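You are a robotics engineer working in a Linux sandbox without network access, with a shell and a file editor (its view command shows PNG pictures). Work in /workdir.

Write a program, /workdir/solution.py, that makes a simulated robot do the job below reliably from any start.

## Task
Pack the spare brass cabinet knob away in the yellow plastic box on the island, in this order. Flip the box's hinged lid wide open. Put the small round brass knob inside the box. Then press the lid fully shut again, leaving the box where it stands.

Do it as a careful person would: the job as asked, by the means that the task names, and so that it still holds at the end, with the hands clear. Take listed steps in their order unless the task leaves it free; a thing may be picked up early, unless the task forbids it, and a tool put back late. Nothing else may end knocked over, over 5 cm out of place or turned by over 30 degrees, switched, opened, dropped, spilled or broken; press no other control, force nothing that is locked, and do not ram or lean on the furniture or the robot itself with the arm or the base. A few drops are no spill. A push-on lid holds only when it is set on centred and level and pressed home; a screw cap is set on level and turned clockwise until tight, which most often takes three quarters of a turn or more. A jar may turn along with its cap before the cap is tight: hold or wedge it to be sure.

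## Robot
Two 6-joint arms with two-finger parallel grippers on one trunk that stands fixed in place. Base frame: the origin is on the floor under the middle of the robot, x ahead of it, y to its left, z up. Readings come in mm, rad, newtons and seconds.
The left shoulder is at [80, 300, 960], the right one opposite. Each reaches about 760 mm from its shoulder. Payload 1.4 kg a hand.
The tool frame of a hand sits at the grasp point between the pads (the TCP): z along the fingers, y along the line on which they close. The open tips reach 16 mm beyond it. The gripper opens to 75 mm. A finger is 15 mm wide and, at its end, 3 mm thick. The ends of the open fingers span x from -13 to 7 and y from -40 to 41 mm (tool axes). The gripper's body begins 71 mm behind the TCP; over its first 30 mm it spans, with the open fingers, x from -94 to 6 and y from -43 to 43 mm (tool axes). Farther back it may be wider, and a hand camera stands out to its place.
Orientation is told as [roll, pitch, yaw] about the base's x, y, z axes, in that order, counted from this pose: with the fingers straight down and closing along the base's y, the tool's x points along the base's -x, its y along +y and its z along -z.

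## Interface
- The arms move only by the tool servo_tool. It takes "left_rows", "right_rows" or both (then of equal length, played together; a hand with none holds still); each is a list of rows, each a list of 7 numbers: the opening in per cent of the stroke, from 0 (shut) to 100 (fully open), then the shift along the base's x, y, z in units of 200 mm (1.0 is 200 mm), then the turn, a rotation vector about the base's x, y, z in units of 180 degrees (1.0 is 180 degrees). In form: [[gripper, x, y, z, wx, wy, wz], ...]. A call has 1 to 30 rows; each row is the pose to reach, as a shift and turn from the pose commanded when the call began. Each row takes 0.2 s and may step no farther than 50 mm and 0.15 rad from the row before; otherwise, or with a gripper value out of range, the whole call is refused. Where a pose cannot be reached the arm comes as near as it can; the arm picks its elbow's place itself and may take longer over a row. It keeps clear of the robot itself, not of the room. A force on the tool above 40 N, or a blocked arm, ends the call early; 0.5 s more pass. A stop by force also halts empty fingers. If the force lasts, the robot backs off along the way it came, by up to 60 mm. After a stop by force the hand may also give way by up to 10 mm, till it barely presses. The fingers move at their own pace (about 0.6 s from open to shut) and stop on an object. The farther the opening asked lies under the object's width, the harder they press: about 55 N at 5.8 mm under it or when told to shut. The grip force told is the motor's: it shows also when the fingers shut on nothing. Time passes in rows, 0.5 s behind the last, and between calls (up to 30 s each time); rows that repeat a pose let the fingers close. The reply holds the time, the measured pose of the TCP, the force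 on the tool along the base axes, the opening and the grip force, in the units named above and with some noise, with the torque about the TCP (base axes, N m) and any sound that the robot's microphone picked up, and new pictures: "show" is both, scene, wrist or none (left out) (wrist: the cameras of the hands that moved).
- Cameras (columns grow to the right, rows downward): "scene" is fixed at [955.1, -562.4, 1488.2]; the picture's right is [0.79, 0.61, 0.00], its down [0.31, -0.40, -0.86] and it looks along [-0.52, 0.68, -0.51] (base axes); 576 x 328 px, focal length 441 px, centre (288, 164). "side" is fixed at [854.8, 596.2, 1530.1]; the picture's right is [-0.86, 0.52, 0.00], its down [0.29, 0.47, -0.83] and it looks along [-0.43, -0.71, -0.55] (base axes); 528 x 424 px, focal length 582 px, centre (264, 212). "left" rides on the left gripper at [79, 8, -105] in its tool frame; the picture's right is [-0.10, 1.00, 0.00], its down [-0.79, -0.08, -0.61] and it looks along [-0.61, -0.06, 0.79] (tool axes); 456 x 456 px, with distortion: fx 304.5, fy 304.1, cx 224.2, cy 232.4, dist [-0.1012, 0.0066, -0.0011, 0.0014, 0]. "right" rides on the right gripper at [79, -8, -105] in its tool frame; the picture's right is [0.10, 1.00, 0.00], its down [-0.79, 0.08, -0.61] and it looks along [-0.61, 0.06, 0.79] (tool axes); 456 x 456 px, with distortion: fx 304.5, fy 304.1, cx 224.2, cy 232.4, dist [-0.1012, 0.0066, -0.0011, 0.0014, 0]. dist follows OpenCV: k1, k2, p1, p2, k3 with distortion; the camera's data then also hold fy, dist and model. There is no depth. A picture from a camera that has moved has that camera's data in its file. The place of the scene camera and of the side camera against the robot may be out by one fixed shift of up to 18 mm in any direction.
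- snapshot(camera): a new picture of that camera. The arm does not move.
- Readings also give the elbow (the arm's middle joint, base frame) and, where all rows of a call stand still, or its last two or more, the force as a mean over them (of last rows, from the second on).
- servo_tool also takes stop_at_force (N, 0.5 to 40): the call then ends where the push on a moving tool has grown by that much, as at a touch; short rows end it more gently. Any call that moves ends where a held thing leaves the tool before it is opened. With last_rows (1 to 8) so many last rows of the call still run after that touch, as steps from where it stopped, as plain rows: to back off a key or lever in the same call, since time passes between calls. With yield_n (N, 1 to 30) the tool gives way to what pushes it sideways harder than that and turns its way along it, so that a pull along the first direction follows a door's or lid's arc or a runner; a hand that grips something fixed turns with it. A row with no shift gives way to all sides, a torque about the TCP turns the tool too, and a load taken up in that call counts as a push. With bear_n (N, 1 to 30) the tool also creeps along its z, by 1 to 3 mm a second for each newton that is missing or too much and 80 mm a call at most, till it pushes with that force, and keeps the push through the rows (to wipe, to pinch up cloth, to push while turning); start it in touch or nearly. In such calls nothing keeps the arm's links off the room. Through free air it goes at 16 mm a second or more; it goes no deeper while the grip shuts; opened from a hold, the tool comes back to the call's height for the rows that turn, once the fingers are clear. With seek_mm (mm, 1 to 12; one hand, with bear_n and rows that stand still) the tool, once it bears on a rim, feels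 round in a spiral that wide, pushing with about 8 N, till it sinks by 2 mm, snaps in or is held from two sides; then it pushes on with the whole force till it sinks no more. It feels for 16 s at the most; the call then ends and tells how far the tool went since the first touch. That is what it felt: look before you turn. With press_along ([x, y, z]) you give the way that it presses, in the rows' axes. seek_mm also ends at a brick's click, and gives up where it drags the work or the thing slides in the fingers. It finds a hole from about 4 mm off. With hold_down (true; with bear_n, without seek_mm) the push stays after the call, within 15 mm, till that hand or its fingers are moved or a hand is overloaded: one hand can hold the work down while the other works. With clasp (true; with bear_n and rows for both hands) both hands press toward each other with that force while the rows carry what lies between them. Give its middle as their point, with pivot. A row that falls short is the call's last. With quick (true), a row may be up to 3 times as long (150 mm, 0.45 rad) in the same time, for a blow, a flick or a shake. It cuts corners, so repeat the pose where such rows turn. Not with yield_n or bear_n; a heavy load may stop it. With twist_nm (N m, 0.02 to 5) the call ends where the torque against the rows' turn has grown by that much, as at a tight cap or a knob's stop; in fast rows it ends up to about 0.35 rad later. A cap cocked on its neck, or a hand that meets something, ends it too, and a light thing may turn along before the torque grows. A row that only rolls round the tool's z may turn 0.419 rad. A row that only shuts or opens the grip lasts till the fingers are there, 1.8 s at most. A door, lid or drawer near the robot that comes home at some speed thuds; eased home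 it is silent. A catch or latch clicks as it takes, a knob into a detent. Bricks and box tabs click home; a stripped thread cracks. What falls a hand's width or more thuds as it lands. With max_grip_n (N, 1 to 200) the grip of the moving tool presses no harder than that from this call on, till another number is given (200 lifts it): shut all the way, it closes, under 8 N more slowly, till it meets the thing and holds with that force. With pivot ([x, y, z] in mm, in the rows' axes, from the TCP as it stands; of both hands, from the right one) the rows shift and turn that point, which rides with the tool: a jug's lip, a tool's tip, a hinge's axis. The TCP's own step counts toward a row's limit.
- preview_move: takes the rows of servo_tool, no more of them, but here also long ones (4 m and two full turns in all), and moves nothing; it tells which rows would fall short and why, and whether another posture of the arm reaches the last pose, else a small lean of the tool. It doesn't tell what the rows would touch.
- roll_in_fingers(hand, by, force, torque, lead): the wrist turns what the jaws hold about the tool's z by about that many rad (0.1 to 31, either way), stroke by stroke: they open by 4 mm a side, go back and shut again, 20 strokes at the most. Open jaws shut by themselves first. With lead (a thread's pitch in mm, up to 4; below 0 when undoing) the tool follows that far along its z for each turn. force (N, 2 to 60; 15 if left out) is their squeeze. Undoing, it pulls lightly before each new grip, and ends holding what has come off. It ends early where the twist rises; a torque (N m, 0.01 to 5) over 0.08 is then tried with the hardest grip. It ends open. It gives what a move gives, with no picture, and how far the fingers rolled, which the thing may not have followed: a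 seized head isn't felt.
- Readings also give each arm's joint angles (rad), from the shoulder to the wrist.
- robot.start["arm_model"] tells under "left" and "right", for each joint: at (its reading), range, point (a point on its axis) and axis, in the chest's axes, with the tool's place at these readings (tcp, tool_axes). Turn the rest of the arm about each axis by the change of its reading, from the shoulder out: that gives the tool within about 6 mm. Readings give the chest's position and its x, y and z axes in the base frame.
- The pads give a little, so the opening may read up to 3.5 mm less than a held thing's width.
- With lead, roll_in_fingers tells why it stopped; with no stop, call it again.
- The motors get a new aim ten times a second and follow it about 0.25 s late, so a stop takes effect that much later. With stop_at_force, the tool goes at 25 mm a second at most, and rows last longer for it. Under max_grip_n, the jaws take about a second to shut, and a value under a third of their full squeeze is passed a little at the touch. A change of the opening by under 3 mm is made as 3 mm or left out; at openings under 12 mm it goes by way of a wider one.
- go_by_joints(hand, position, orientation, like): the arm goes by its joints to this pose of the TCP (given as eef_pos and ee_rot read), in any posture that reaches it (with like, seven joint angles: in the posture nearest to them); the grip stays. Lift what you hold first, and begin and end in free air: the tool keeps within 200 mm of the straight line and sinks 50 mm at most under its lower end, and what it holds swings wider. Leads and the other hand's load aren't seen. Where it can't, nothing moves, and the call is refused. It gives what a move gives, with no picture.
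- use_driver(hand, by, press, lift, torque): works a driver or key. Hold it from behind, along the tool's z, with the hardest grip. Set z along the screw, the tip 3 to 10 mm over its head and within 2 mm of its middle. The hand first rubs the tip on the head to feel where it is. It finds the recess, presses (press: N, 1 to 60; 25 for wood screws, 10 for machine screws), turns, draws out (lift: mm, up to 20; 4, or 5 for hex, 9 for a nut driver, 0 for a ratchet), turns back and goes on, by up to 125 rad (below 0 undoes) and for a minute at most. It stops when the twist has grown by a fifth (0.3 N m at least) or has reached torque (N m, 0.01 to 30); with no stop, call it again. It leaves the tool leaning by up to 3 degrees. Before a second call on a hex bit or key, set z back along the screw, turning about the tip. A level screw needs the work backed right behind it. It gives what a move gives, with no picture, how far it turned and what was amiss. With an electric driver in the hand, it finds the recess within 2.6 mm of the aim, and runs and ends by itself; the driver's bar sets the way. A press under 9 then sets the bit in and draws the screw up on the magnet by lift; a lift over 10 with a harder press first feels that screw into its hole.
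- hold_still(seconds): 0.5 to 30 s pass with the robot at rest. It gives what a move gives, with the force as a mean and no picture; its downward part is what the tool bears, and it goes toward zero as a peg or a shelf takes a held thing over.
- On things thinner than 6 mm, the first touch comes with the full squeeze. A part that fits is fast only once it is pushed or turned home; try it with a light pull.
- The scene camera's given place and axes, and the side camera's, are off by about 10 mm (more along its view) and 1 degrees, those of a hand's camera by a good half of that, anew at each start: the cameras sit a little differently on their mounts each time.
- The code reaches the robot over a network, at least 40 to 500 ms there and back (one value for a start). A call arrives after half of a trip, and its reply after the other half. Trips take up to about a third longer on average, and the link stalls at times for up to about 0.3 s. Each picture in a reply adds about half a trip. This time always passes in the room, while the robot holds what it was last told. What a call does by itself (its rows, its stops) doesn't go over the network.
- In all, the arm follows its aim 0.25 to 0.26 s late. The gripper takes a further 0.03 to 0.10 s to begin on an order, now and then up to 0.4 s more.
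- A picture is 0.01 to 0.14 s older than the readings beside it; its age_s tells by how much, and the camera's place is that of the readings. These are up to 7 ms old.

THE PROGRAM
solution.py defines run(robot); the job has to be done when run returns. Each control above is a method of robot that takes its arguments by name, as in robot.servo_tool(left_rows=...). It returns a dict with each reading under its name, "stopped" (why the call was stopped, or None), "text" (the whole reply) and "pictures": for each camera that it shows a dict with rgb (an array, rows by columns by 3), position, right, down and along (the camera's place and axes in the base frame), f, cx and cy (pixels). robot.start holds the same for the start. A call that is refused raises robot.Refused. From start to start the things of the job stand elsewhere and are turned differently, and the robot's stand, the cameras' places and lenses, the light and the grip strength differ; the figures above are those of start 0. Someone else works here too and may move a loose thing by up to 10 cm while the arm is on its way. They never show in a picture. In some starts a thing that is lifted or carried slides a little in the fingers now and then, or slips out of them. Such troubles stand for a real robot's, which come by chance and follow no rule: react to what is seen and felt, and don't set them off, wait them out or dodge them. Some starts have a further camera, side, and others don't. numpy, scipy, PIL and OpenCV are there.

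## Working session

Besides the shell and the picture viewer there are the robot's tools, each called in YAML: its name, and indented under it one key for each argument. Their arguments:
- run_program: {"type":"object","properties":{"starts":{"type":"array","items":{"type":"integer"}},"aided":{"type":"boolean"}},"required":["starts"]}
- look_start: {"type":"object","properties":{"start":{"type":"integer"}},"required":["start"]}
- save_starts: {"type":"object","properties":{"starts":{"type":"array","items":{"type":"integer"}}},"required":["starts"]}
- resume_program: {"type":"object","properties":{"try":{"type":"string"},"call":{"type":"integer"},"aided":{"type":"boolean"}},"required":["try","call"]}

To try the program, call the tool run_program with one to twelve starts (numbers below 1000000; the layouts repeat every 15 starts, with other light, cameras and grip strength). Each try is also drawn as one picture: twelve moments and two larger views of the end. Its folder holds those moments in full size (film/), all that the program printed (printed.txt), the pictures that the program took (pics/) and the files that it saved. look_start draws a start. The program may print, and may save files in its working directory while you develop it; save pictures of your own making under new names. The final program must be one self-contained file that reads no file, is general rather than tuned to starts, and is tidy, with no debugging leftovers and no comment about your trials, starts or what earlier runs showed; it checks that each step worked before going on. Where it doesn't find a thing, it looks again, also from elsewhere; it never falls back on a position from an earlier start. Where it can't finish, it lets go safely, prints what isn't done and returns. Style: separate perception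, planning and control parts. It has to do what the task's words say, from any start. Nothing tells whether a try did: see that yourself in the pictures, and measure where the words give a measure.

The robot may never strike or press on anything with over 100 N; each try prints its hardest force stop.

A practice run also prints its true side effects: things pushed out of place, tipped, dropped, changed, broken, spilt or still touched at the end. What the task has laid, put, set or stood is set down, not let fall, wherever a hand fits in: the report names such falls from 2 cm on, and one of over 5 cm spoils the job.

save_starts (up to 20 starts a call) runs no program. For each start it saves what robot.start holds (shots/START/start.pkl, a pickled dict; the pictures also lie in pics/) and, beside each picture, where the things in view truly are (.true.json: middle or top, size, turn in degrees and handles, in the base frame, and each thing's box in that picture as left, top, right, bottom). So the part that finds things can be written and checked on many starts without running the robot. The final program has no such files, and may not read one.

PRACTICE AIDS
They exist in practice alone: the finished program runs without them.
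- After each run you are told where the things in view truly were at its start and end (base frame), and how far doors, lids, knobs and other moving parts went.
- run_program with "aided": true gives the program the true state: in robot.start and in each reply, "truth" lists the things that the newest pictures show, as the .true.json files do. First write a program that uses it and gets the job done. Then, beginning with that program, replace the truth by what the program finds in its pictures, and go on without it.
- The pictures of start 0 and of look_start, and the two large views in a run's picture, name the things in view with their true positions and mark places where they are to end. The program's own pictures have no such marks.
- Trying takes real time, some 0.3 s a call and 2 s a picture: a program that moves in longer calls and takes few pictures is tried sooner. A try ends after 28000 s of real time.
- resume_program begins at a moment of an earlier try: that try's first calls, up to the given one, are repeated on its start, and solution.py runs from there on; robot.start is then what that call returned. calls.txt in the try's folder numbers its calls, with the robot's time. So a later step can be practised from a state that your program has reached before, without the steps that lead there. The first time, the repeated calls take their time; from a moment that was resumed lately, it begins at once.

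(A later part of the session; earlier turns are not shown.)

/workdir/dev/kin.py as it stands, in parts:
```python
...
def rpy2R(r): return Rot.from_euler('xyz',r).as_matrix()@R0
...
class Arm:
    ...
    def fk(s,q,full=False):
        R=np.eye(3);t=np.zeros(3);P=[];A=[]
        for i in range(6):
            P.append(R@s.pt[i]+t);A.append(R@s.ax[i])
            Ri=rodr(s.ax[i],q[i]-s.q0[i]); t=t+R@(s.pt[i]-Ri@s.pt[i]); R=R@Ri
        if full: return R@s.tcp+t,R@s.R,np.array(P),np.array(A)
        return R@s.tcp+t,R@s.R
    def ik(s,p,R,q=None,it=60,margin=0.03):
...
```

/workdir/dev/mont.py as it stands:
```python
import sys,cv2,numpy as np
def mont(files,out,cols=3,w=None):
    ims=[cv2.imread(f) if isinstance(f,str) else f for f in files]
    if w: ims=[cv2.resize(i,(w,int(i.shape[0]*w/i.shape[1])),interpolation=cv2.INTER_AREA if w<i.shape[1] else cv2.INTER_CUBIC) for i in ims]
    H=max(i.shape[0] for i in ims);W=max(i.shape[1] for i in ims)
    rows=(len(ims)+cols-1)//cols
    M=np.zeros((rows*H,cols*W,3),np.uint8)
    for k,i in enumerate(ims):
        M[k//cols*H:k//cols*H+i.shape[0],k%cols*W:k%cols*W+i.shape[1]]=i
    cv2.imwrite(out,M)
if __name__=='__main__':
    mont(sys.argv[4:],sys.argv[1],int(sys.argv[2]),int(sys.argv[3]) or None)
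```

```bash
cd /workdir; cut -c1-220 runs/007_start13/printed.txt | head -28
```

```text
1  right t 1.6 cmd [ 377.8 -302.7  994.5] err [ 1.9 -0.7 -5.6] [-0.2  0.9 -0.1] F [-3.0, 0.3, -3.9] w 0.0 None  box [591.0, 82.0, 911.0] -117.0 tilt 0 lid -0.0
2  right t 3.4 cmd [ 560. -300.  935.] err [-3.3 -2.7  3.6] [-0.1 -0.5  0.2] F [-13.3, -0.4, -3.9] w 0.0 None  box [591.0, 82.0, 911.0] -117.0 tilt 0 lid -0.0
3  right t 5.3 cmd [ 560. -300.  905.] err [-0.1 -1.6  4.9] [ 0.  -0.4  0.3] F [2.7, -0.5, 3.0] w 0.0 None  box [591.0, 82.0, 911.0] -117.0 tilt 0 lid -0.0
4  right t 6.9 cmd [ 560. -300.  890.] err [ 0.1 -1.6 19.1] [-0.1 -0.9  0.2] F [7.9, -0.9, 9.5] w 0.0 None  box [591.0, 82.0, 911.0] -117.0 tilt 0 lid -0.0
5  right t 8.5 cmd [ 560. -300.  875.] err [ 0.2 -1.5 33.3] [-0.1 -1.8  0.3] F [3.8, -0.8, 12.7] w 0.0 None  box [591.0, 82.0, 911.0] -117.0 tilt 0 lid -0.0
6  right t 10.2 cmd [ 560. -300.  860.] err [-0.1 -1.8 47.4] [-0.1 -2.7  0.2] F [1.5, -0.3, 17.2] w 0.0 None  box [591.0, 82.0, 911.0] -117.0 tilt 0 lid -0.0
7  right t 11.8 cmd [ 560. -300.  845.] err [-0.1 -1.8 61.5] [-0.1 -3.5  0.2] F [-2.9, -0.8, 20.7] w 0.0 None  box [591.0, 82.0, 911.0] -117.0 tilt 0 lid -0.0
8  right t 13.4 cmd [ 560. -285.  845.] err [ -0.1 -14.3  61.3] [-1.9 -3.5 -0.6] F [-8.1, -2.9, 18.7] w 0.0 None  box [591.0, 82.0, 911.0] -117.0 tilt 0 lid -0.0
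9  right t 15.1 cmd [ 560. -270.  845.] err [ -0.1 -27.2  61.4] [-4.4 -3.4 -1.3] F [-10.6, -4.8, 16.7] w 0.0 None  box [591.0, 82.0, 911.0] -117.0 tilt 0 lid -0.0
10  right t 16.7 cmd [ 560. -255.  845.] err [  0.  -40.1  61.7] [-6.9 -3.2 -2.2] F [-9.8, -5.9, 17.5] w 0.0 None  box [591.0, 82.0, 911.0] -117.0 tilt 0 lid -0.0
11  right t 18.4 cmd [ 560. -240.  845.] err [  0.1 -53.3  61.3] [-9.1 -3.4 -3. ] F [-6.7, -8.6, 16.8] w 0.0 None  box [591.0, 82.0, 911.0] -117.0 tilt 0 lid -0.0
12  right t 20.0 cmd [ 560. -220.  845.] err [  0.2 -70.3  61.7] [-12.5  -3.3  -4.1] F [-10.3, -10.4, 17.0] w 0.0 None  box [591.0, 82.0, 911.0] -117.0 tilt 0 lid -0.0
13  right t 21.6 cmd [ 560. -200.  845.] err [  1.8 -82.8  61.7] [-14.8  -3.5  -4.9] F [-7.8, -11.8, 14.8] w 0.0 None  box [591.0, 82.0, 911.0] -117.0 tilt 0 lid -0.0
14  right t 23.3 cmd [ 560. -180.  845.] err [  6.  -84.8  62. ] [-15.   -4.   -5.1] F [-8.5, -12.0, 15.4] w 0.0 None  box [591.0, 82.0, 911.0] -117.0 tilt 0 lid -0.0
15  right t 24.9 cmd [ 560. -160.  845.] err [ 10.  -85.1  62.1] [-15.   -4.7  -5.1] F [-8.4, -13.2, 14.3] w 0.0 None  box [591.0, 82.0, 911.0] -117.0 tilt 0 lid -0.0
16  right t 26.9 cmd [ 560. -200.  845.] err [ 10.  -49.2  62.2] [-10.7  -5.4  -3.7] F [-1.7, -4.7, 17.9] w 0.0 None  box [591.0, 82.0, 911.0] -117.0 tilt 0 lid -0.0
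17  right t 29.0 cmd [ 560. -240.  845.] err [ 10.1 -14.9  62.2] [-3.4 -5.5 -1.3] F [-2.8, -1.6, 18.3] w 0.0 None  box [591.0, 82.0, 911.0] -117.0 tilt 0 lid -0.0
18  right t 30.8 cmd [ 560. -240.  875.] err [  9.4 -15.   34. ] [-3.4 -4.9 -1.3] F [-9.7, -3.2, 5.9] w 0.0 None  box [591.0, 82.0, 911.0] -117.0 tilt 0 lid -0.0
19  right t 33.2 cmd [ 560. -240.  935.] err [ 0.2 -2.1  5. ] [-0.4 -0.6 -0. ] F [-7.3, -0.7, -2.1] w 0.0 None  box [591.0, 82.0, 911.0] -117.0 tilt 0 lid -0.0
20  right t 34.9 cmd [ 400. -300. 1000.] err [ 1.7  1.6 -0.9] [-0.2  0.1 -0.2] F [6.8, 0.8, 3.7] w 0.0 None  box [591.0, 82.0, 911.0] -117.0 tilt 0 lid -0.0
21  left t 36.3 cmd [377.2 299.3 995.4] err [-1.8 -0.5 -3.9] [0.1 0.6 0. ] F [-1.2, 0.5, -3.4] w 0.0 None  box [591.0, 82.0, 911.0] -117.0 tilt 0 lid -0.0
UNREACH 29.448280973733 [-0.00280803  1.16655515  0.08095069  1.32209483  0.97965219 -0.72862887]
22  left t 39.0 cmd [632.1 233.2 988.5] err [-0.2 -1.8  2.2] [ 0.1 -0.2  0.2] F [8.0, 0.1, 1.1] w 0.0 None  box [591.0, 82.0, 911.0] -117.0 tilt 0 lid -0.0
23  left t 42.4 cmd [656.7 233.5 931.3] err [-2.  -0.6  4.1] [ 0.3 -0.5  0.1] F [-1.1, -1.7, 0.3] w 0.0 None  box [591.0, 82.0, 911.0] -117.0 tilt 0 lid -0.0
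24  left t 44.0 cmd [653.9 228.1 931.3] err [ -2.9   2.  -14.3] [0.2 1.4 0.1] F [3.3, 0.9, -0.4] w 0.0 None  box [591.0, 82.0, 911.0] -117.0 tilt 0 lid -0.0
25  left t 45.5 cmd [651.2 222.8 931.3] err [-1.3  3.  -8.6] [-0.   0.5  0. ] F [7.7, 0.6, 0.8] w 0.0 None  box [591.0, 82.0, 911.0] -117.0 tilt 0 lid -0.0
26  left t 47.1 cmd [648.5 217.4 931.3] err [ -2.6   2.2 -10.3] [-0.1  0.8 -0. ] F [9.0, -0.3, 1.8] w 0.0 None  box [591.0, 82.0, 911.0] -117.0 tilt 0 lid -0.0
27  left t 48.5 cmd [645.8 212.1 931.3] err [-2.2  2.9 -9.6] [-0.1  0.8  0.1] F [7.4, 0.6, 0.3] w 0.0 None  box [591.0, 82.0, 911.0] -117.0 tilt 0 lid -0.0
```

```bash
cd /workdir; cat > dev/stiff.py <<'E'
import sys,pickle;sys.path.insert(0,'dev')
from kin import *
np.set_printoptions(suppress=True,linewidth=200,precision=3)
d=pickle.load(open('shots/13/start.pkl','rb'))
log=pickle.load(open(sys.argv[1],'rb'))
for r in log:
    h,p,R=r['cmd'];a=Arm(d,h);q=np.array(r[h+'_joint angles'])[J]
    qc,e=a.ik(p,R,q,margin=0)
    pp,RR,P,A=a.fk(q,True);Jm=np.vstack([np.cross(A,pp-P).T/1000,A.T])
    tau=Jm.T@np.r_[r[h+'_wrist_force'],r[h+'_wrist_torque']]
    print(h[0],q-qc,tau.round(2),(tau/(q-qc)).round(0))
E
python3 dev/stiff.py runs/007_start13/log.pkl
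```

```text
r [-0.001  0.02  -0.002 -0.003  0.002 -0.002] [0.09 0.98 1.64 0.69 0.   0.  ] [-151.   49. -799. -241.    0.   -1.]
r [-0.005 -0.027  0.035 -0.015 -0.002 -0.01 ] [-0.23  2.09  3.89  3.3   0.11 -0.03] [  46.  -78.  110. -219.  -61.    3.]
r [-0.003 -0.008 -0.004  0.005 -0.002 -0.007] [-0.28 -1.58 -1.53 -0.78  0.08  0.01] [  90.  190.  377. -163.  -47.   -1.]
r [-0.003 -0.021 -0.037  0.041 -0.002 -0.007] [-0.41 -4.79 -4.54 -2.14  0.14 -0.07] [134. 230. 122. -52. -78.  10.]
r [-0.003 -0.046 -0.045  0.062 -0.002 -0.007] [-0.35 -6.13 -4.58 -1.36  0.13 -0.08] [116. 132. 103. -22. -72.  11.]
r [-0.003 -0.077 -0.047  0.076 -0.002 -0.007] [-0.09 -8.06 -5.33 -0.98  0.05 -0.08] [ 29. 104. 113. -13. -26.  11.]
r [-0.003 -0.105 -0.053  0.096 -0.002 -0.007] [-0.42 -9.46 -5.3  -0.13  0.15 -0.02] [139.  90. 101.  -1. -88.   3.]
r [-0.017 -0.106 -0.051  0.095  0.03  -0.019] [-1.39 -8.24 -3.38  1.21  0.51 -0.19] [82. 78. 67. 13. 17. 10.]
r [-0.027 -0.104 -0.052  0.099  0.073 -0.032] [-2.25 -7.28 -2.24  1.81  0.92 -0.38] [84. 70. 43. 18. 13. 12.]
r [-0.039 -0.103 -0.054  0.105  0.117 -0.045] [-2.83 -7.68 -2.62  1.65  1.24 -0.44] [73. 75. 49. 16. 11. 10.]
r [-0.05  -0.105 -0.044  0.099  0.153 -0.057] [-4.15 -7.43 -3.03  1.1   1.81 -0.64] [82. 71. 69. 11. 12. 11.]
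r [-0.063 -0.105 -0.036  0.1    0.213 -0.072] [-5.02 -7.41 -2.17  1.97  2.29 -0.75] [80. 70. 60. 20. 11. 10.]
r [-0.073 -0.102 -0.033  0.102  0.254 -0.084] [-5.76 -6.27 -1.8   1.83  2.76 -0.92] [79. 61. 55. 18. 11. 11.]
r [-0.075 -0.097 -0.04   0.102  0.258 -0.084] [-5.75 -6.62 -1.8   2.03  2.85 -0.94] [77. 68. 45. 20. 11. 11.]
r [-0.075 -0.095 -0.041  0.101  0.263 -0.083] [-6.25 -6.15 -1.42  2.19  2.93 -0.97] [83. 65. 34. 22. 11. 12.]
r [-0.031 -0.091 -0.057  0.083  0.2   -0.044] [-2.44 -8.39 -4.61 -0.11  1.68 -0.42] [80. 92. 81. -1.  8. 10.]
r [-0.008 -0.096 -0.061  0.065  0.069 -0.013] [-0.77 -8.56 -4.72 -0.15  0.59 -0.12] [93. 89. 77. -2.  9. 10.]
r [-0.008 -0.064 -0.006 -0.01   0.069 -0.013] [-1.27 -2.36  0.63  2.04  0.65 -0.17] [ 153.   37. -106. -209.    9.   13.]
r [-0.001 -0.01  -0.001  0.001  0.008 -0.004] [ 0.14  1.11  2.04  1.8   0.01 -0.12] [ -109.  -116. -3541.  1602.     1.    30.]
r [ 0.007  0.008 -0.006 -0.001  0.005  0.009] [ 0.22 -0.83 -2.41 -1.64 -0.06  0.06] [  32. -110.  431. 2055.  -11.    7.]
l [ 0.003  0.003  0.011 -0.004  0.002  0.001] [-0.16  0.91  1.13  0.29  0.13 -0.03] [-55. 271.  99. -65.  84. -40.]
l [ 0.005 -0.016  0.025 -0.016  0.006  0.008] [-0.7  -0.24 -1.15 -1.66  0.34 -0.17] [-145.   15.  -47.  104.   54.  -23.]
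l [ 0.003 -0.064  0.113 -0.056  0.007  0.001] [ 1.08 -0.12  0.08  0.23 -0.26  0.08] [361.   2.   1.  -4. -36.  81.]
l [-0.002 -0.028  0.105 -0.051  0.003 -0.002] [-0.73  0.12 -0.36 -0.64  0.28 -0.15] [412.  -4.  -3.  13. 111.  61.]
l [-0.007 -0.017  0.067 -0.038 -0.003 -0.005] [-0.87 -0.73 -1.52 -1.69  0.3  -0.3 ] [ 129.   42.  -23.   44. -108.   66.]
l [-0.004 -0.016  0.066 -0.035 -0.004 -0.002] [-0.51 -1.3  -2.11 -2.01  0.14 -0.27] [134.  82. -32.  57. -33. 152.]
l [-0.006 -0.006  0.047 -0.024 -0.005 -0.004] [-0.92 -0.42 -1.39 -1.56  0.33 -0.29] [154.  66. -30.  64. -72.  75.]
l [-0.007  0.001  0.032 -0.017 -0.005 -0.005] [-1.11 -1.43 -2.08 -1.77  0.3  -0.3 ] [ 153. -971.  -65.  105.  -59.   58.]
l [-0.004  0.     0.033 -0.021 -0.004 -0.001] [-0.73 -1.09 -2.14 -2.    0.26 -0.3 ] [  202. -3424.   -64.    97.   -67.   218.]
l [-0.005  0.003  0.027 -0.015 -0.005 -0.003] [-1.14 -0.87 -1.96 -1.85  0.37 -0.34] [ 225. -309.  -72.  125.  -80.  128.]
l [-0.006  0.001  0.028 -0.015 -0.005 -0.004] [-1.46 -0.72 -1.85 -1.77  0.42 -0.3 ] [ 261. -501.  -66.  118.  -93.   77.]
l [-0.005  0.004  0.026 -0.015 -0.006 -0.004] [-0.87 -0.61 -1.67 -1.58  0.31 -0.24] [ 166. -170.  -64.  107.  -56.   57.]
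l [-0.011  0.006  0.017 -0.011  0.002 -0.006] [-1.24 -0.38 -1.64 -1.66  0.41 -0.3 ] [113. -59. -98. 155. 169.  54.]
l [-0.012  0.003  0.022 -0.018  0.006 -0.006] [-1.45 -0.4  -1.58 -1.54  0.48 -0.3 ] [ 122. -128.  -71.   86.   77.   52.]
l [-0.01   0.004  0.018 -0.017  0.005 -0.005] [-1.66 -0.68 -1.98 -1.83  0.54 -0.39] [ 171. -177. -110.  107.  110.   75.]
l [-0.009  0.004  0.018 -0.02   0.005 -0.003] [-1.34 -1.11 -2.19 -1.78  0.38 -0.28] [ 154. -301. -119.   88.   83.   80.]
l [-0.011  0.005  0.015 -0.014  0.005 -0.005] [-1.05 -0.73 -2.05 -1.83  0.36 -0.28] [  98. -154. -135.  130.   71.   57.]
l [-0.012  0.007  0.014 -0.018  0.006 -0.007] [-1.04 -0.79 -1.9  -1.61  0.34 -0.27] [  87. -111. -140.   91.   62.   38.]
l [-0.012  0.005  0.015 -0.019  0.006 -0.007] [-0.58 -0.55 -1.39 -1.17  0.19 -0.17] [  48. -115.  -92.   62.   32.   26.]
```

```bash
cd /workdir; python3 - <<'E'
import pickle,sys,numpy as np
sys.path.insert(0,'dev')
from kin import *
np.set_printoptions(suppress=True,precision=3,linewidth=200)
for s in range(20):
    d=pickle.load(open(f'shots/{s}/start.pkl','rb'))
    o=[]
    for h in ['left','right']:
        c=d[h] if h in d else d['pictures'][h];R=rpy2R(d[h+'_ee_rot']);p=np.array(d[h+'_eef_pos'])
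        o+=[(R.T@(c['position']-p)).round(1),R.T@c['along'],c['f'],c['cx'],c['cy'],c['dist'][0],c['rgb'].shape[:2]]
    print(s,*o, [k for k in d if isinstance(d[k],dict)])
E
python3 dev/mont.py dev/m.png 5 380 $(for i in $(seq 0 9); do echo shots/$i/pics/000_left.png; done)  $(for i in $(seq 0 4); do echo shots/$i/pics/000_right.png; done)
```

```text
0 [  79.8    8.  -104.8] [-0.61 -0.06  0.79] 304.5 224.2 232.4 -0.1012 (456, 456) [  78.9   -8.3 -105.2] [-0.609  0.059  0.791] 304.5 224.2 232.4 -0.1012 (456, 456) ['pictures', 'arm_model']
1 [  78.8    7.9 -104.6] [-0.608 -0.059  0.792] 304.5 224.2 232.4 -0.1012 (456, 456) [  79.5   -7.  -105. ] [-0.608  0.06   0.792] 304.5 224.2 232.4 -0.1012 (456, 456) ['pictures', 'arm_model']
2 [  78.9    7.6 -104.7] [-0.61  -0.062  0.79 ] 304.5 224.2 232.4 -0.1012 (456, 456) [  79.3   -6.9 -105.3] [-0.609  0.057  0.791] 304.5 224.2 232.4 -0.1012 (456, 456) ['pictures', 'arm_model']
3 [  79.4    8.  -104.9] [-0.608 -0.06   0.792] 304.5 224.2 232.4 -0.1012 (456, 456) [  78.8   -8.1 -104.8] [-0.609  0.06   0.791] 304.5 224.2 232.4 -0.1012 (456, 456) ['pictures', 'arm_model']
4 [  79.3    7.  -105. ] [-0.609 -0.059  0.791] 304.5 224.2 232.4 -0.1012 (456, 456) [  78.5   -7.1 -105.2] [-0.609  0.059  0.791] 304.5 224.2 232.4 -0.1012 (456, 456) ['pictures', 'arm_model']
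5 [  79.2    7.5 -104.8] [-0.609 -0.061  0.791] 304.5 224.2 232.4 -0.1012 (456, 456) [  80.1   -7.9 -104.2] [-0.61   0.059  0.79 ] 304.5 224.2 232.4 -0.1012 (456, 456) ['pictures', 'arm_model']
6 [  79.5    8.1 -104.8] [-0.609 -0.059  0.791] 304.5 224.2 232.4 -0.1012 (456, 456) [  79.3   -8.6 -105.1] [-0.61  0.06  0.79] 304.5 224.2 232.4 -0.1012 (456, 456) ['pictures', 'arm_model']
7 [  79.5    7.3 -104.7] [-0.609 -0.062  0.791] 304.5 224.2 232.4 -0.1012 (456, 456) [  78.4   -7.8 -105.4] [-0.609  0.057  0.791] 304.5 224.2 232.4 -0.1012 (456, 456) ['pictures', 'arm_model']
8 [  79.6    7.5 -104.6] [-0.609 -0.059  0.791] 304.5 224.2 232.4 -0.1012 (456, 456) [  78.9   -8.1 -104.8] [-0.609  0.06   0.791] 304.5 224.2 232.4 -0.1012 (456, 456) ['pictures', 'arm_model']
9 [  78.7    7.9 -104.9] [-0.61  -0.059  0.79 ] 304.5 224.2 232.4 -0.1012 (456, 456) [  79.6   -7.7 -105.2] [-0.609  0.061  0.791] 304.5 224.2 232.4 -0.1012 (456, 456) ['pictures', 'arm_model']
10 [  79.8    8.5 -104.9] [-0.609 -0.062  0.791] 304.5 224.2 232.4 -0.1012 (456, 456) [  79.6   -8.4 -105.2] [-0.609  0.059  0.791] 304.5 224.2 232.4 -0.1012 (456, 456) ['pictures', 'arm_model']
11 [  79.6    7.3 -104.7] [-0.609 -0.059  0.791] 304.5 224.2 232.4 -0.1012 (456, 456) [  78.8   -8.4 -105.2] [-0.609  0.061  0.791] 304.5 224.2 232.4 -0.1012 (456, 456) ['pictures', 'arm_model']
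12 [  78.9    7.  -104.9] [-0.61  -0.061  0.79 ] 304.5 224.2 232.4 -0.1012 (456, 456) [  78.8   -7.  -105.1] [-0.609  0.058  0.791] 304.5 224.2 232.4 -0.1012 (456, 456) ['pictures', 'arm_model']
13 [  79.7    7.4 -105.1] [-0.609 -0.06   0.791] 304.5 224.2 232.4 -0.1012 (456, 456) [  77.6   -8.4 -104.2] [-0.61   0.059  0.791] 304.5 224.2 232.4 -0.1012 (456, 456) ['pictures', 'arm_model']
14 [  79.3    8.1 -105.1] [-0.609 -0.06   0.791] 304.5 224.2 232.4 -0.1012 (456, 456) [  79.5   -8.6 -105.1] [-0.61   0.061  0.79 ] 304.5 224.2 232.4 -0.1012 (456, 456) ['pictures', 'arm_model']
15 [  79.3    7.1 -104.6] [-0.609 -0.06   0.791] 304.5 224.2 232.4 -0.1012 (456, 456) [  78.6   -7.4 -105.1] [-0.609  0.059  0.791] 304.5 224.2 232.4 -0.1012 (456, 456) ['pictures', 'arm_model']
16 [  79.2    7.  -104.8] [-0.609 -0.059  0.791] 304.5 224.2 232.4 -0.1012 (456, 456) [  78.3   -6.9 -105.2] [-0.608  0.06   0.792] 304.5 224.2 232.4 -0.1012 (456, 456) ['pictures', 'arm_model']
17 [  79.9    7.9 -104.8] [-0.611 -0.06   0.79 ] 304.5 224.2 232.4 -0.1012 (456, 456) [  79.1   -8.4 -105.2] [-0.61   0.058  0.79 ] 304.5 224.2 232.4 -0.1012 (456, 456) ['pictures', 'arm_model']
18 [  79.4    7.2 -104.9] [-0.61  -0.058  0.79 ] 304.5 224.2 232.4 -0.1012 (456, 456) [  78.5   -7.7 -105.1] [-0.609  0.06   0.79 ] 304.5 224.2 232.4 -0.1012 (456, 456) ['pictures', 'arm_model']
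19 [  80.1    7.4 -104. ] [-0.609 -0.058  0.791] 304.5 224.2 232.4 -0.1012 (456, 456) [  78.9   -7.2 -105.2] [-0.608  0.06   0.792] 304.5 224.2 232.4 -0.1012 (456, 456) ['pictures', 'arm_model']
```

View /workdir/dev/m.png

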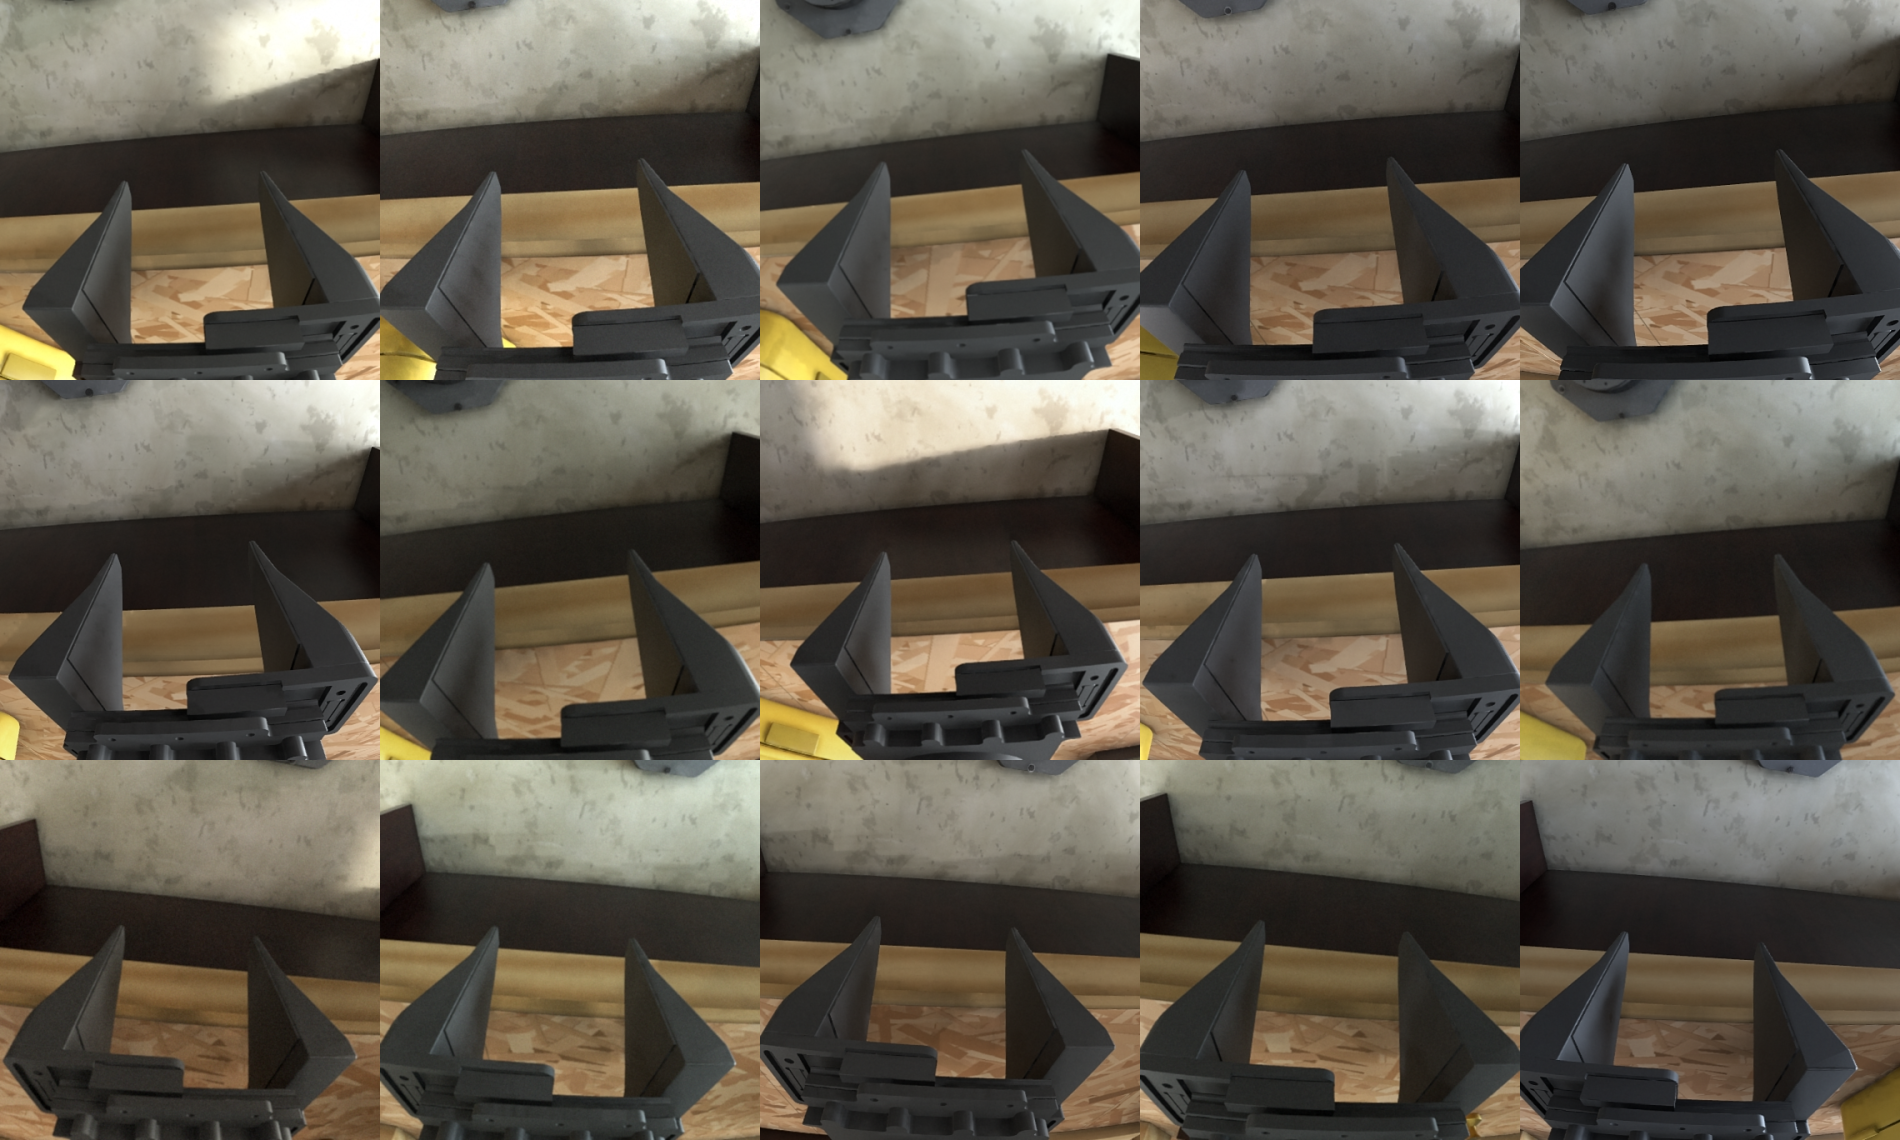

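```bash
cd /workdir; cat > dev/col.py <<'E'
import cv2,numpy as np,sys,glob
sys.path.insert(0,'dev')
from mont import mont
ims=[]
fs=[f'shots/{s}/pics/000_scene.png' for s in [0,3,4,7,9,12]]+[f'runs/003_start13/pics/00{i}_left.png' for i in (3,5,9)]
for f in fs:
    im=cv2.imread(f);x=cv2.GaussianBlur(im.astype(np.float32),(0,0),0.7)
    b,g,r=[x[...,i]+6 for i in range(3)]
    y=(g-b-1.5*np.maximum(r-g,0)-2*np.maximum(g-r,0))/np.maximum(r,g)
    ims.append(cv2.applyColorMap(np.clip((y+0.2)/0.8*255,0,255).astype(np.uint8),cv2.COLORMAP_TURBO))
mont(ims,'dev/m.png',3)
E
python3 dev/col.py
```

```text
(no output)
```

View /workdir/dev/m.png

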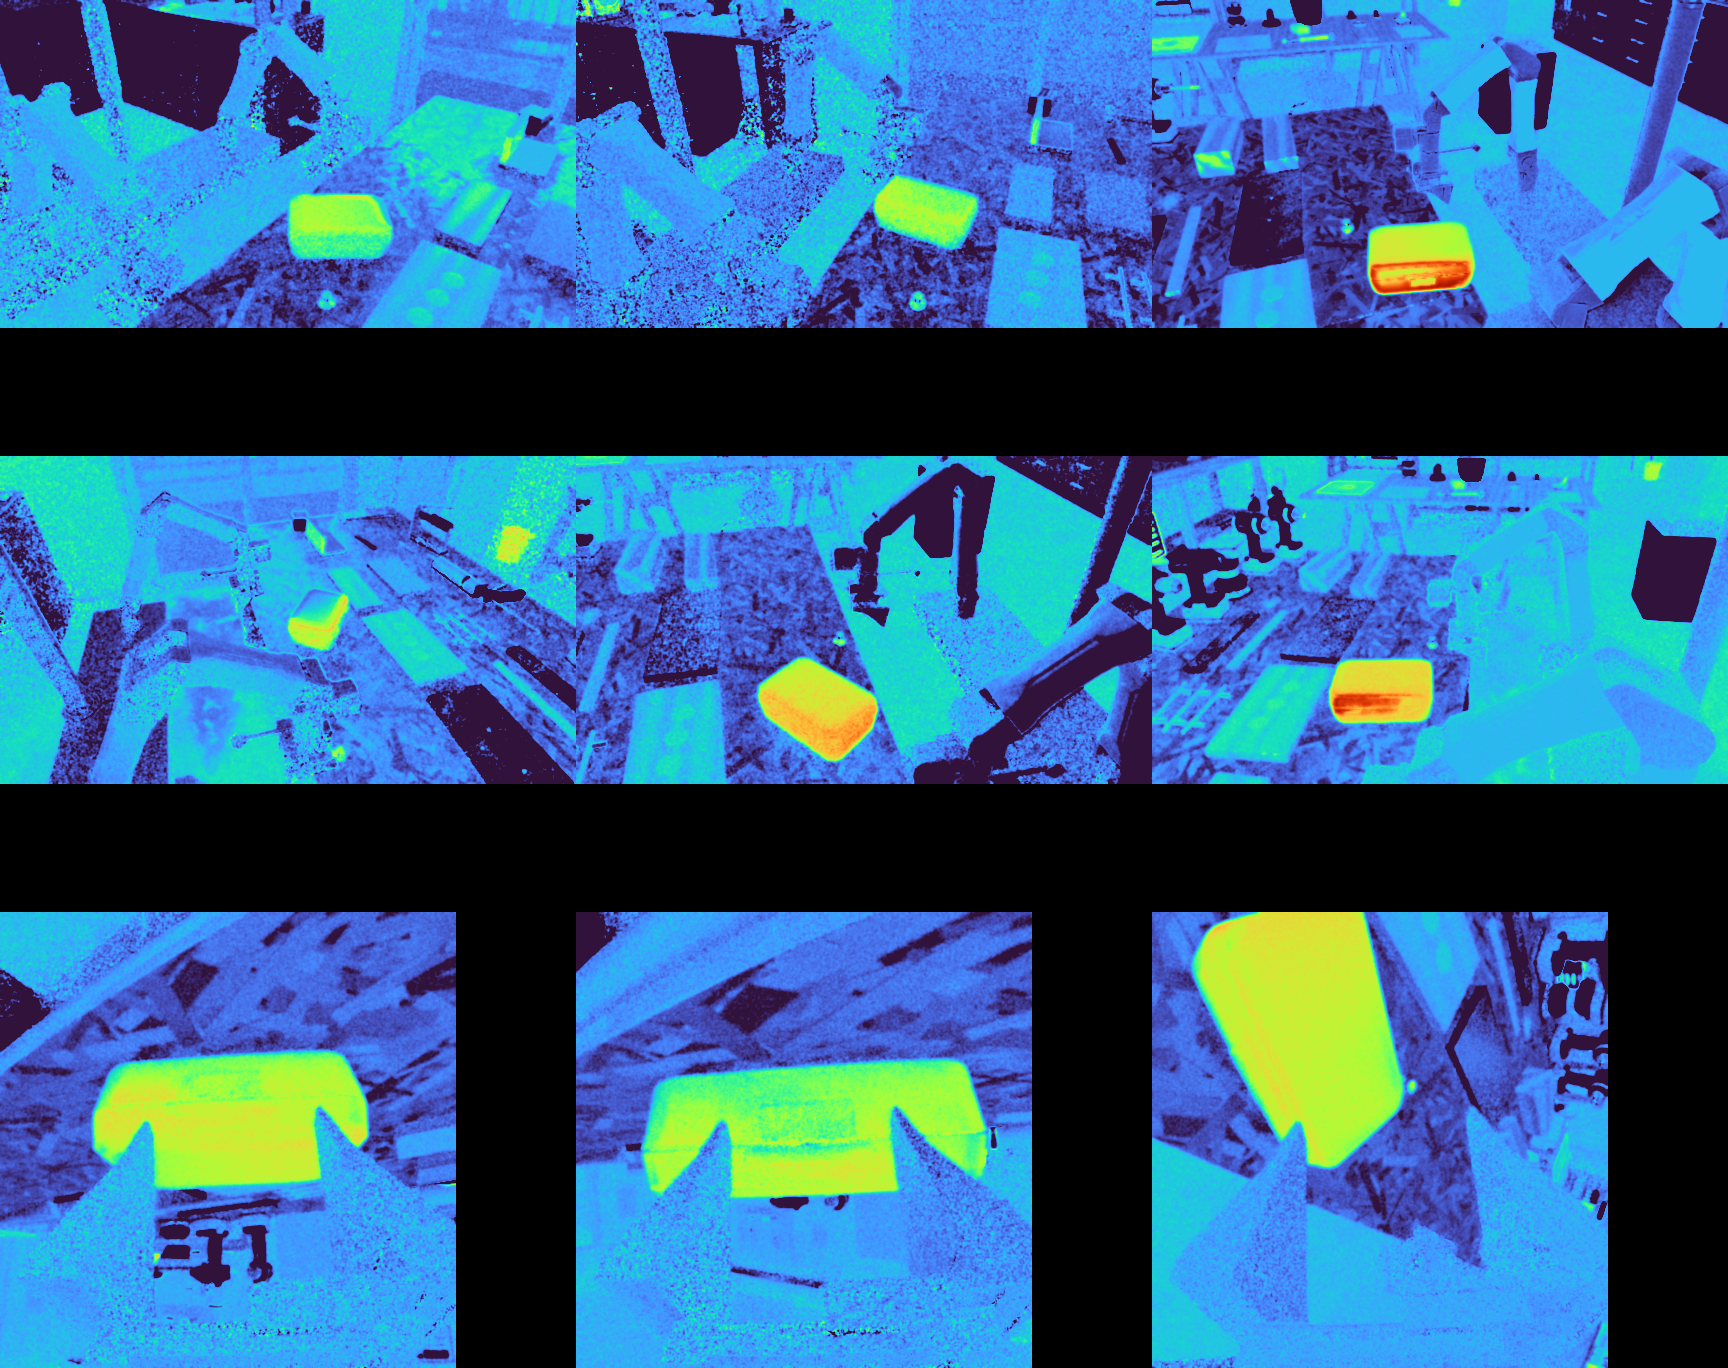

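```bash
cd /workdir; cat > dev/vis0.py <<'E'
import cv2,numpy as np,json,pickle,glob
from scipy.spatial.transform import Rotation as Rot
from scipy.optimize import least_squares
from scipy.ndimage import map_coordinates
def loadpic(path):
    c=json.load(open(path.replace('.png','.json')));c['rgb']=cv2.imread(path)[...,::-1].copy();return c
class Cam:
    def __init__(s,c):
        s.rgb=c['rgb'];s.p=np.array(c['position'],float)
        s.R=Rot.from_matrix(np.array([c['right'],c['down'],c['along']]).T).as_matrix()
        s.K=np.array([[c['f'],0,c['cx']-0.5],[0,c.get('fy',c['f']),c['cy']-0.5],[0,0,1]]);s.D=np.array(c.get('dist',np.zeros(5)),float);s.f=c['f']
    def norm(s,px): return cv2.undistortPointsIter(np.asarray(px,float).reshape(-1,1,2),s.K,s.D,None,None,(3,20,1e-6)).reshape(-1,2)
    def pix(s,Xc): return cv2.projectPoints(np.asarray(Xc,float).reshape(-1,3),np.zeros(3),np.zeros(3),s.K,s.D)[0].reshape(-1,2)
def yellow(rgb,sig=0.7):
    x=cv2.GaussianBlur(rgb.astype(np.float32),(0,0),sig)+6
    r,g,b=x[...,0],x[...,1],x[...,2]
    return (g-b-1.5*np.maximum(r-g,0)-2*np.maximum(g-r,0))/np.maximum(r,g)
def ring(a,b,r,z,n=7):
    t=np.linspace(0,np.pi/2,n);P=[]
    for k,(sx,sy) in enumerate([(1,1),(-1,1),(-1,-1),(1,-1)]):
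        P.append(np.c_[sx*(b-r)+r*np.cos(t+k*np.pi/2),sy*(a-r)+r*np.sin(t+k*np.pi/2),np.full(n,z)])
    return np.vstack(P)
def hull_dist(P2,Q):
    H=P2[cv2.convexHull((P2*1000).astype(np.float32),returnPoints=False)[:,0]]
    E=np.roll(H,-1,0)-H;N=np.c_[E[:,1],-E[:,0]];N/=np.linalg.norm(N,axis=1)[:,None]+1e-12
    if (N*(H-H.mean(0))).sum()<0:N=-N
    return (Q@N.T-(N*H).sum(1)).max(1)
E
cat > dev/fitshape.py <<'E'
import sys;sys.path.insert(0,'dev')
from vis0 import *
from mont import mont
np.set_printoptions(suppress=True,precision=2,linewidth=200)
ZS=np.array([0,2,6,43,44,66,71,76,81,85,88,90.])
def shape(w):
    b,R=w[0],w[1];ins=np.r_[w[2:5],0,0,w[5:12]];zs=ZS.copy();zs[6:]=66+(zs[6:]-66)*(w[12]-66)/24
    return np.vstack([ring(105-i,b-i,max(R-i*w[13],3),z,9) for i,z in zip(ins,zs)])
def contour(cam,P):
    y=yellow(cam.rgb);m=(y>0.17).astype(np.uint8);m=cv2.morphologyEx(m,cv2.MORPH_OPEN,np.ones((3,3)))
    n,lab,st,_=cv2.connectedComponentsWithStats(m);k=1+np.argmax(st[1:,4]);m=np.isin(lab,[i for i in range(1,n) if i==k]).astype(np.uint8)
    c=max(cv2.findContours(m,cv2.RETR_EXTERNAL,cv2.CHAIN_APPROX_NONE)[0],key=len)[:,0].astype(float)
    T=np.roll(c,-4,0)-np.roll(c,4,0);N=np.c_[-T[:,1],T[:,0]];N/=np.linalg.norm(N,axis=1)[:,None]+1e-9
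    if (N*(c-c.mean(0))).sum()<0:N=-N
    s=np.arange(-4,4.01,.25);G=c[:,None]+N[:,None]*s[None,:,None]
    H,W=m.shape;ok=(G[...,0].min(1)>1)&(G[...,1].min(1)>1)&(G[...,0].max(1)<W-2)&(G[...,1].max(1)<H-2)
    x=cv2.GaussianBlur(cam.rgb.astype(np.float32),(0,0),0.6)
    C=np.stack([map_coordinates(x[...,i],[G[...,1],G[...,0]],order=1) for i in range(3)],-1)
    fi,bg=C[:,:5].mean(1),C[:,-5:].mean(1)
    ok&=~((bg.max(1)<95)&(bg.max(1)-bg.min(1)<18))
    Y=map_coordinates(y,[G[...,1],G[...,0]],order=1);f,b=Y[:,:5].mean(1),Y[:,-5:].mean(1)
    al=np.clip((Y-b[:,None])/(f-b)[:,None],0,1);e=-4+al.mean(1)*8
    return (c+N*e[:,None])[ok][::3]
views=[]
def add(path,c,yaw):
    cam=Cam(loadpic(path));Rb=Rot.from_euler('z',yaw-90,degrees=True).as_matrix()
    R=cam.R.T@Rb;t=cam.R.T@(np.array([c[0],c[1],890])-cam.p)
    px=contour(cam,None)
    # seam
    views.append(dict(cam=cam,R=R,t=t,px=px,Q=cam.norm(px)))
for i in range(2,10): add(f'runs/003_start13/pics/00{i}_left.png',[591,82],-117)
for s in [1,2,3,4,5,6,8,9,12,13,14,16,17,18,19]:
    b=[t for t in json.load(open(f'shots/{s}/pics/000_side.true.json'))['things'] if t['name']=='lunch box'][0]
    add(f'shots/{s}/pics/000_side.png',b['centre'],b['yaw'])
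w0=np.array([67,28,10,7,5,2,4,6,9,14,22,35,90,0.7])
def pose(v,x): return v['R']@Rot.from_rotvec(x[:3]/100).as_matrix(),v['t']+x[3:]
def res(x):
    P=shape(x[:14]);o=[(x[:14]-w0)*0.03]
    for k,v in enumerate(views):
        xx=x[14+6*k:20+6*k];R,t=pose(v,xx);X=P@R.T+t
        o+=[hull_dist(X[:,:2]/X[:,2:],v['Q'])*v['cam'].f,xx/(np.r_[6,6,6,20,20,20] if k<8 else np.r_[1,1,1,15,15,15])]
    return np.concatenate(o)
x=np.r_[w0,np.zeros(6*len(views))]
for sc in (3,0.7):
    r=least_squares(res,x,loss='cauchy',f_scale=sc,max_nfev=40,diff_step=None,x_scale='jac');x=r.x
print(x[:14],np.median(np.abs(r.fun)));print(x[14:].reshape(-1,6))
ims=[]
P=shape(x[:14])
for k,v in enumerate(views[:8]):
    R,t=pose(v,x[14+6*k:20+6*k]);im=cv2.resize(v['cam'].rgb[...,::-1],None,fx=2,fy=2,interpolation=cv2.INTER_CUBIC)
    for p in v['px']: cv2.circle(im,tuple((p*2+.5).round().astype(int)),1,(255,0,0),-1)
    for p in v['cam'].pix(P@R.T+t):
        if np.abs(p).max()<1000: cv2.circle(im,tuple((p*2+.5).round().astype(int)),1,(0,0,255),-1)
    ims.append(im[:640])
mont([ims[i] for i in (1,3,5,7)],'dev/m.png',2)
pickle.dump([(v['cam'],)+pose(v,x[14+6*k:20+6*k]) for k,v in enumerate(views)],open('dev/views.pkl','wb'))
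E
time python3 dev/fitshape.py
```

```text
/workdir/dev/fitshape.py:22: RuntimeWarning: invalid value encountered in divide
  al=np.clip((Y-b[:,None])/(f-b)[:,None],0,1);e=-4+al.mean(1)*8
Traceback (most recent call last):
  File "/workdir/dev/fitshape.py", line 45, in <module>
    r=least_squares(res,x,loss='cauchy',f_scale=sc,max_nfev=40,diff_step=None,x_scale='jac');x=r.x
ValueError: Residuals are not finite in the initial point.

real	0m1.409s
user	0m1.361s
sys	0m0.157s
```

View /workdir/dev/m.png

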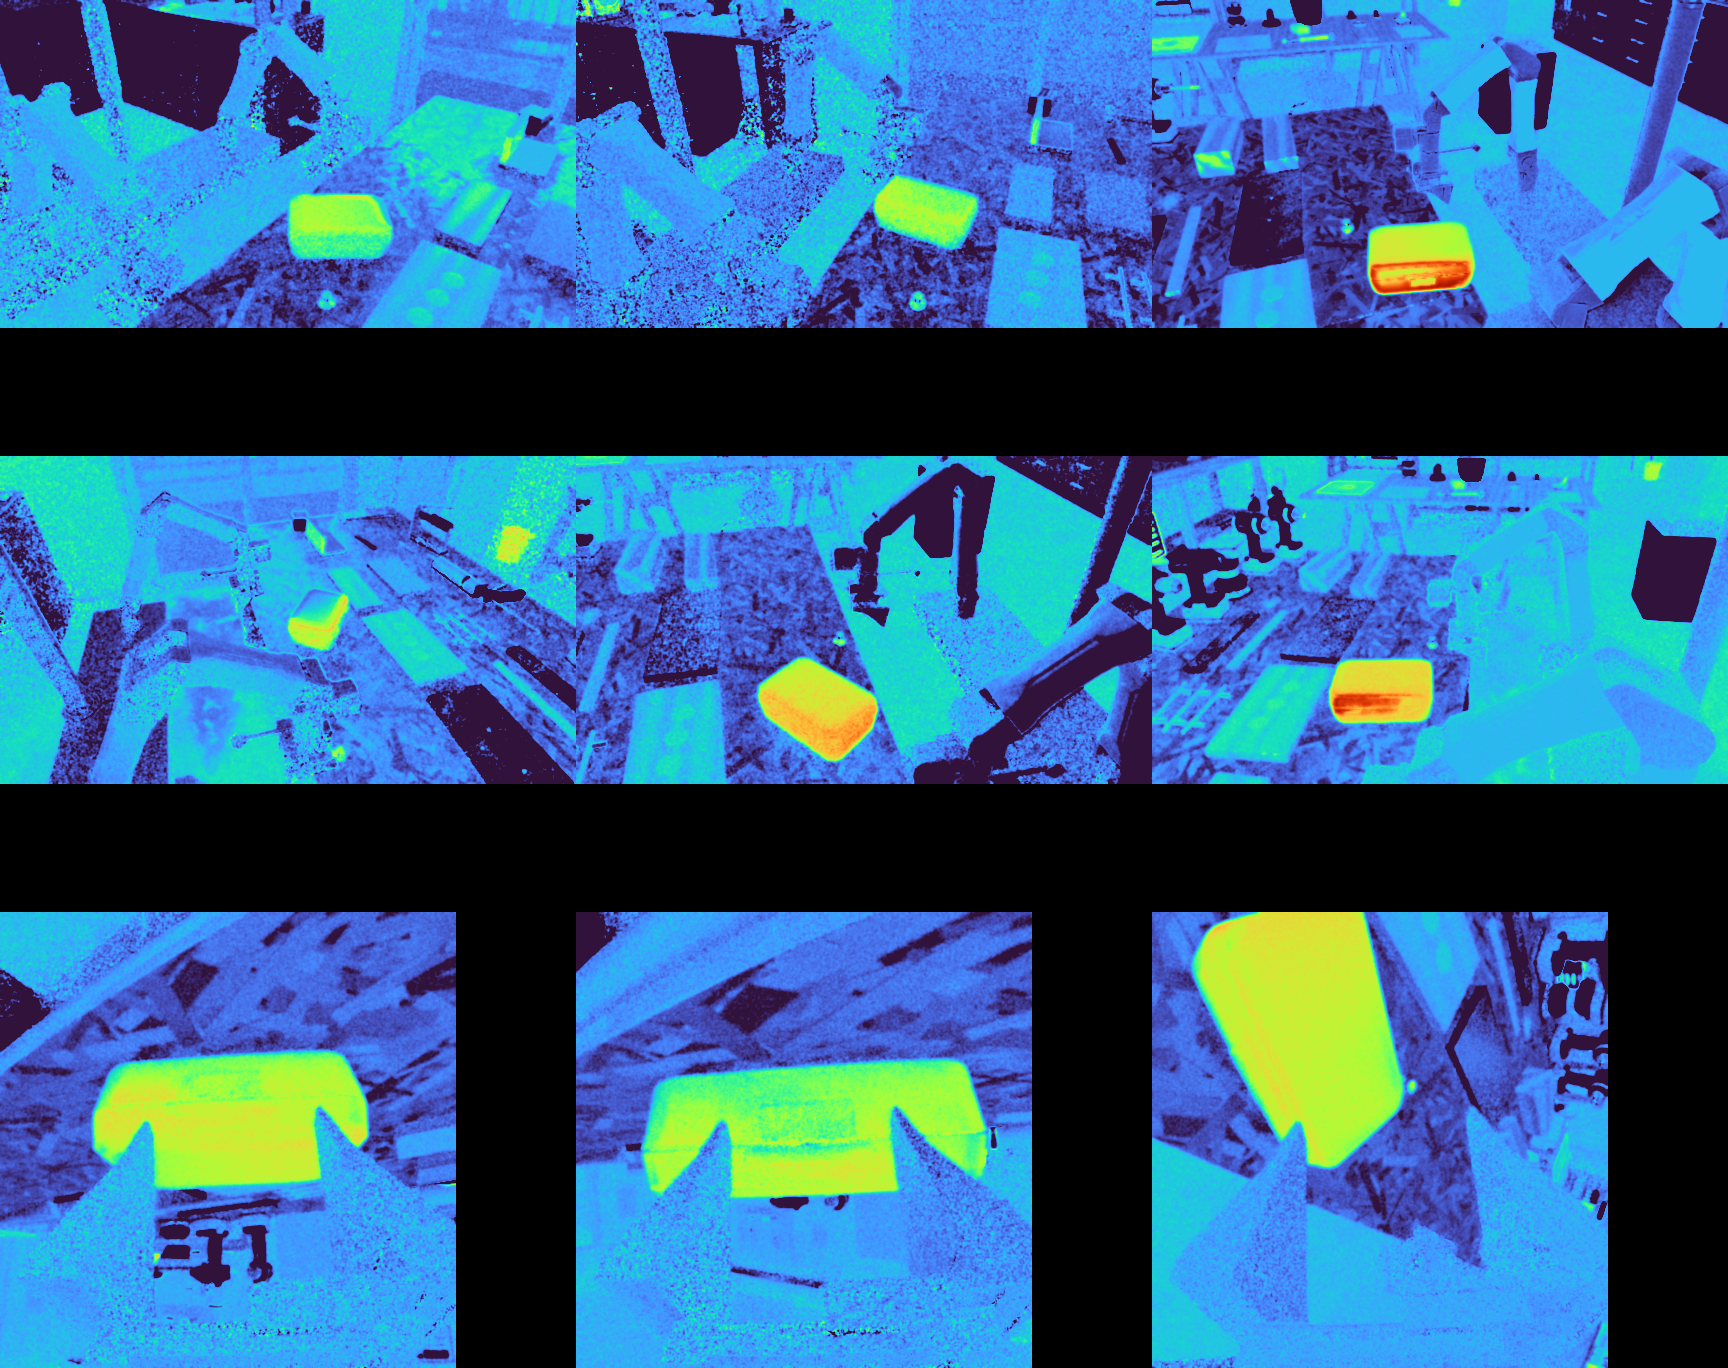

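```bash
cd /workdir; sed -i 's|al=np.clip((Y-b\[:,None\])/(f-b)\[:,None\],0,1)|ok\&=f-b>0.1;al=np.clip((Y-b[:,None])/np.maximum(f-b,1e-3)[:,None],0,1)|' dev/fitshape.py; rm dev/m.png; time python3 dev/fitshape.py
```

```text
[69.64 23.95 30.47 19.82  9.02  1.31  2.59  7.71 12.63 17.71 26.11 36.62 87.04  0.1 ] 0.5429483344714641
[[ -2.74  -6.71   1.63   4.17  -3.47   2.01]
 [ -3.4   -8.31   2.76   3.9   -4.7   -0.02]
 [ -1.77  -6.87  -7.5    1.77  -7.18  -0.19]
 [  7.42  -6.46 -39.11   7.22 -22.74   4.65]
 [ -8.83  -4.27  24.58   5.45  -0.81   2.02]
 [ -8.69  -1.3   27.24   3.07   1.39   6.01]
 [ -0.58  -1.03  -2.25   8.47  -3.06   4.82]
 [ -2.59  -2.17  -0.73   3.79  -5.54  -2.99]
 [  0.49  -0.09  -1.06  -0.65   1.67  -1.33]
 [ -0.15   0.17  -0.5    6.59   2.51  -0.02]
 [ -0.3   -0.1    0.75 -14.31   2.36  -4.84]
 [  1.06   0.06  -2.9  -11.86   3.64  27.48]
 [  0.46  -0.33  -0.11  -9.55  -1.6   30.17]
 [ -0.37   0.28  -0.67   8.06  16.52  -6.7 ]
 [ -0.08  -0.31  -0.73   3.63  -1.46  23.22]
 [  1.03   0.17  -0.51  18.93  11.61 -12.34]
 [ -1.63  -1.22  -0.92   2.09  13.76  19.41]
 [ -0.42   0.17  -0.95  10.77  18.14  23.55]
 [  1.76   0.62  -0.55  10.25   4.5   12.94]
 [  0.78  -0.81   0.33 -13.61  13.53  20.6 ]
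 [ -0.15   1.38   0.41  10.62  -9.9   34.11]
 [  0.87  -0.97  -0.96  -7.32   3.46  20.49]
 [ -1.     0.16   0.07  -0.04   9.6    0.  ]]
real	0m16.924s
user	0m21.036s
sys	0m0.129s
```

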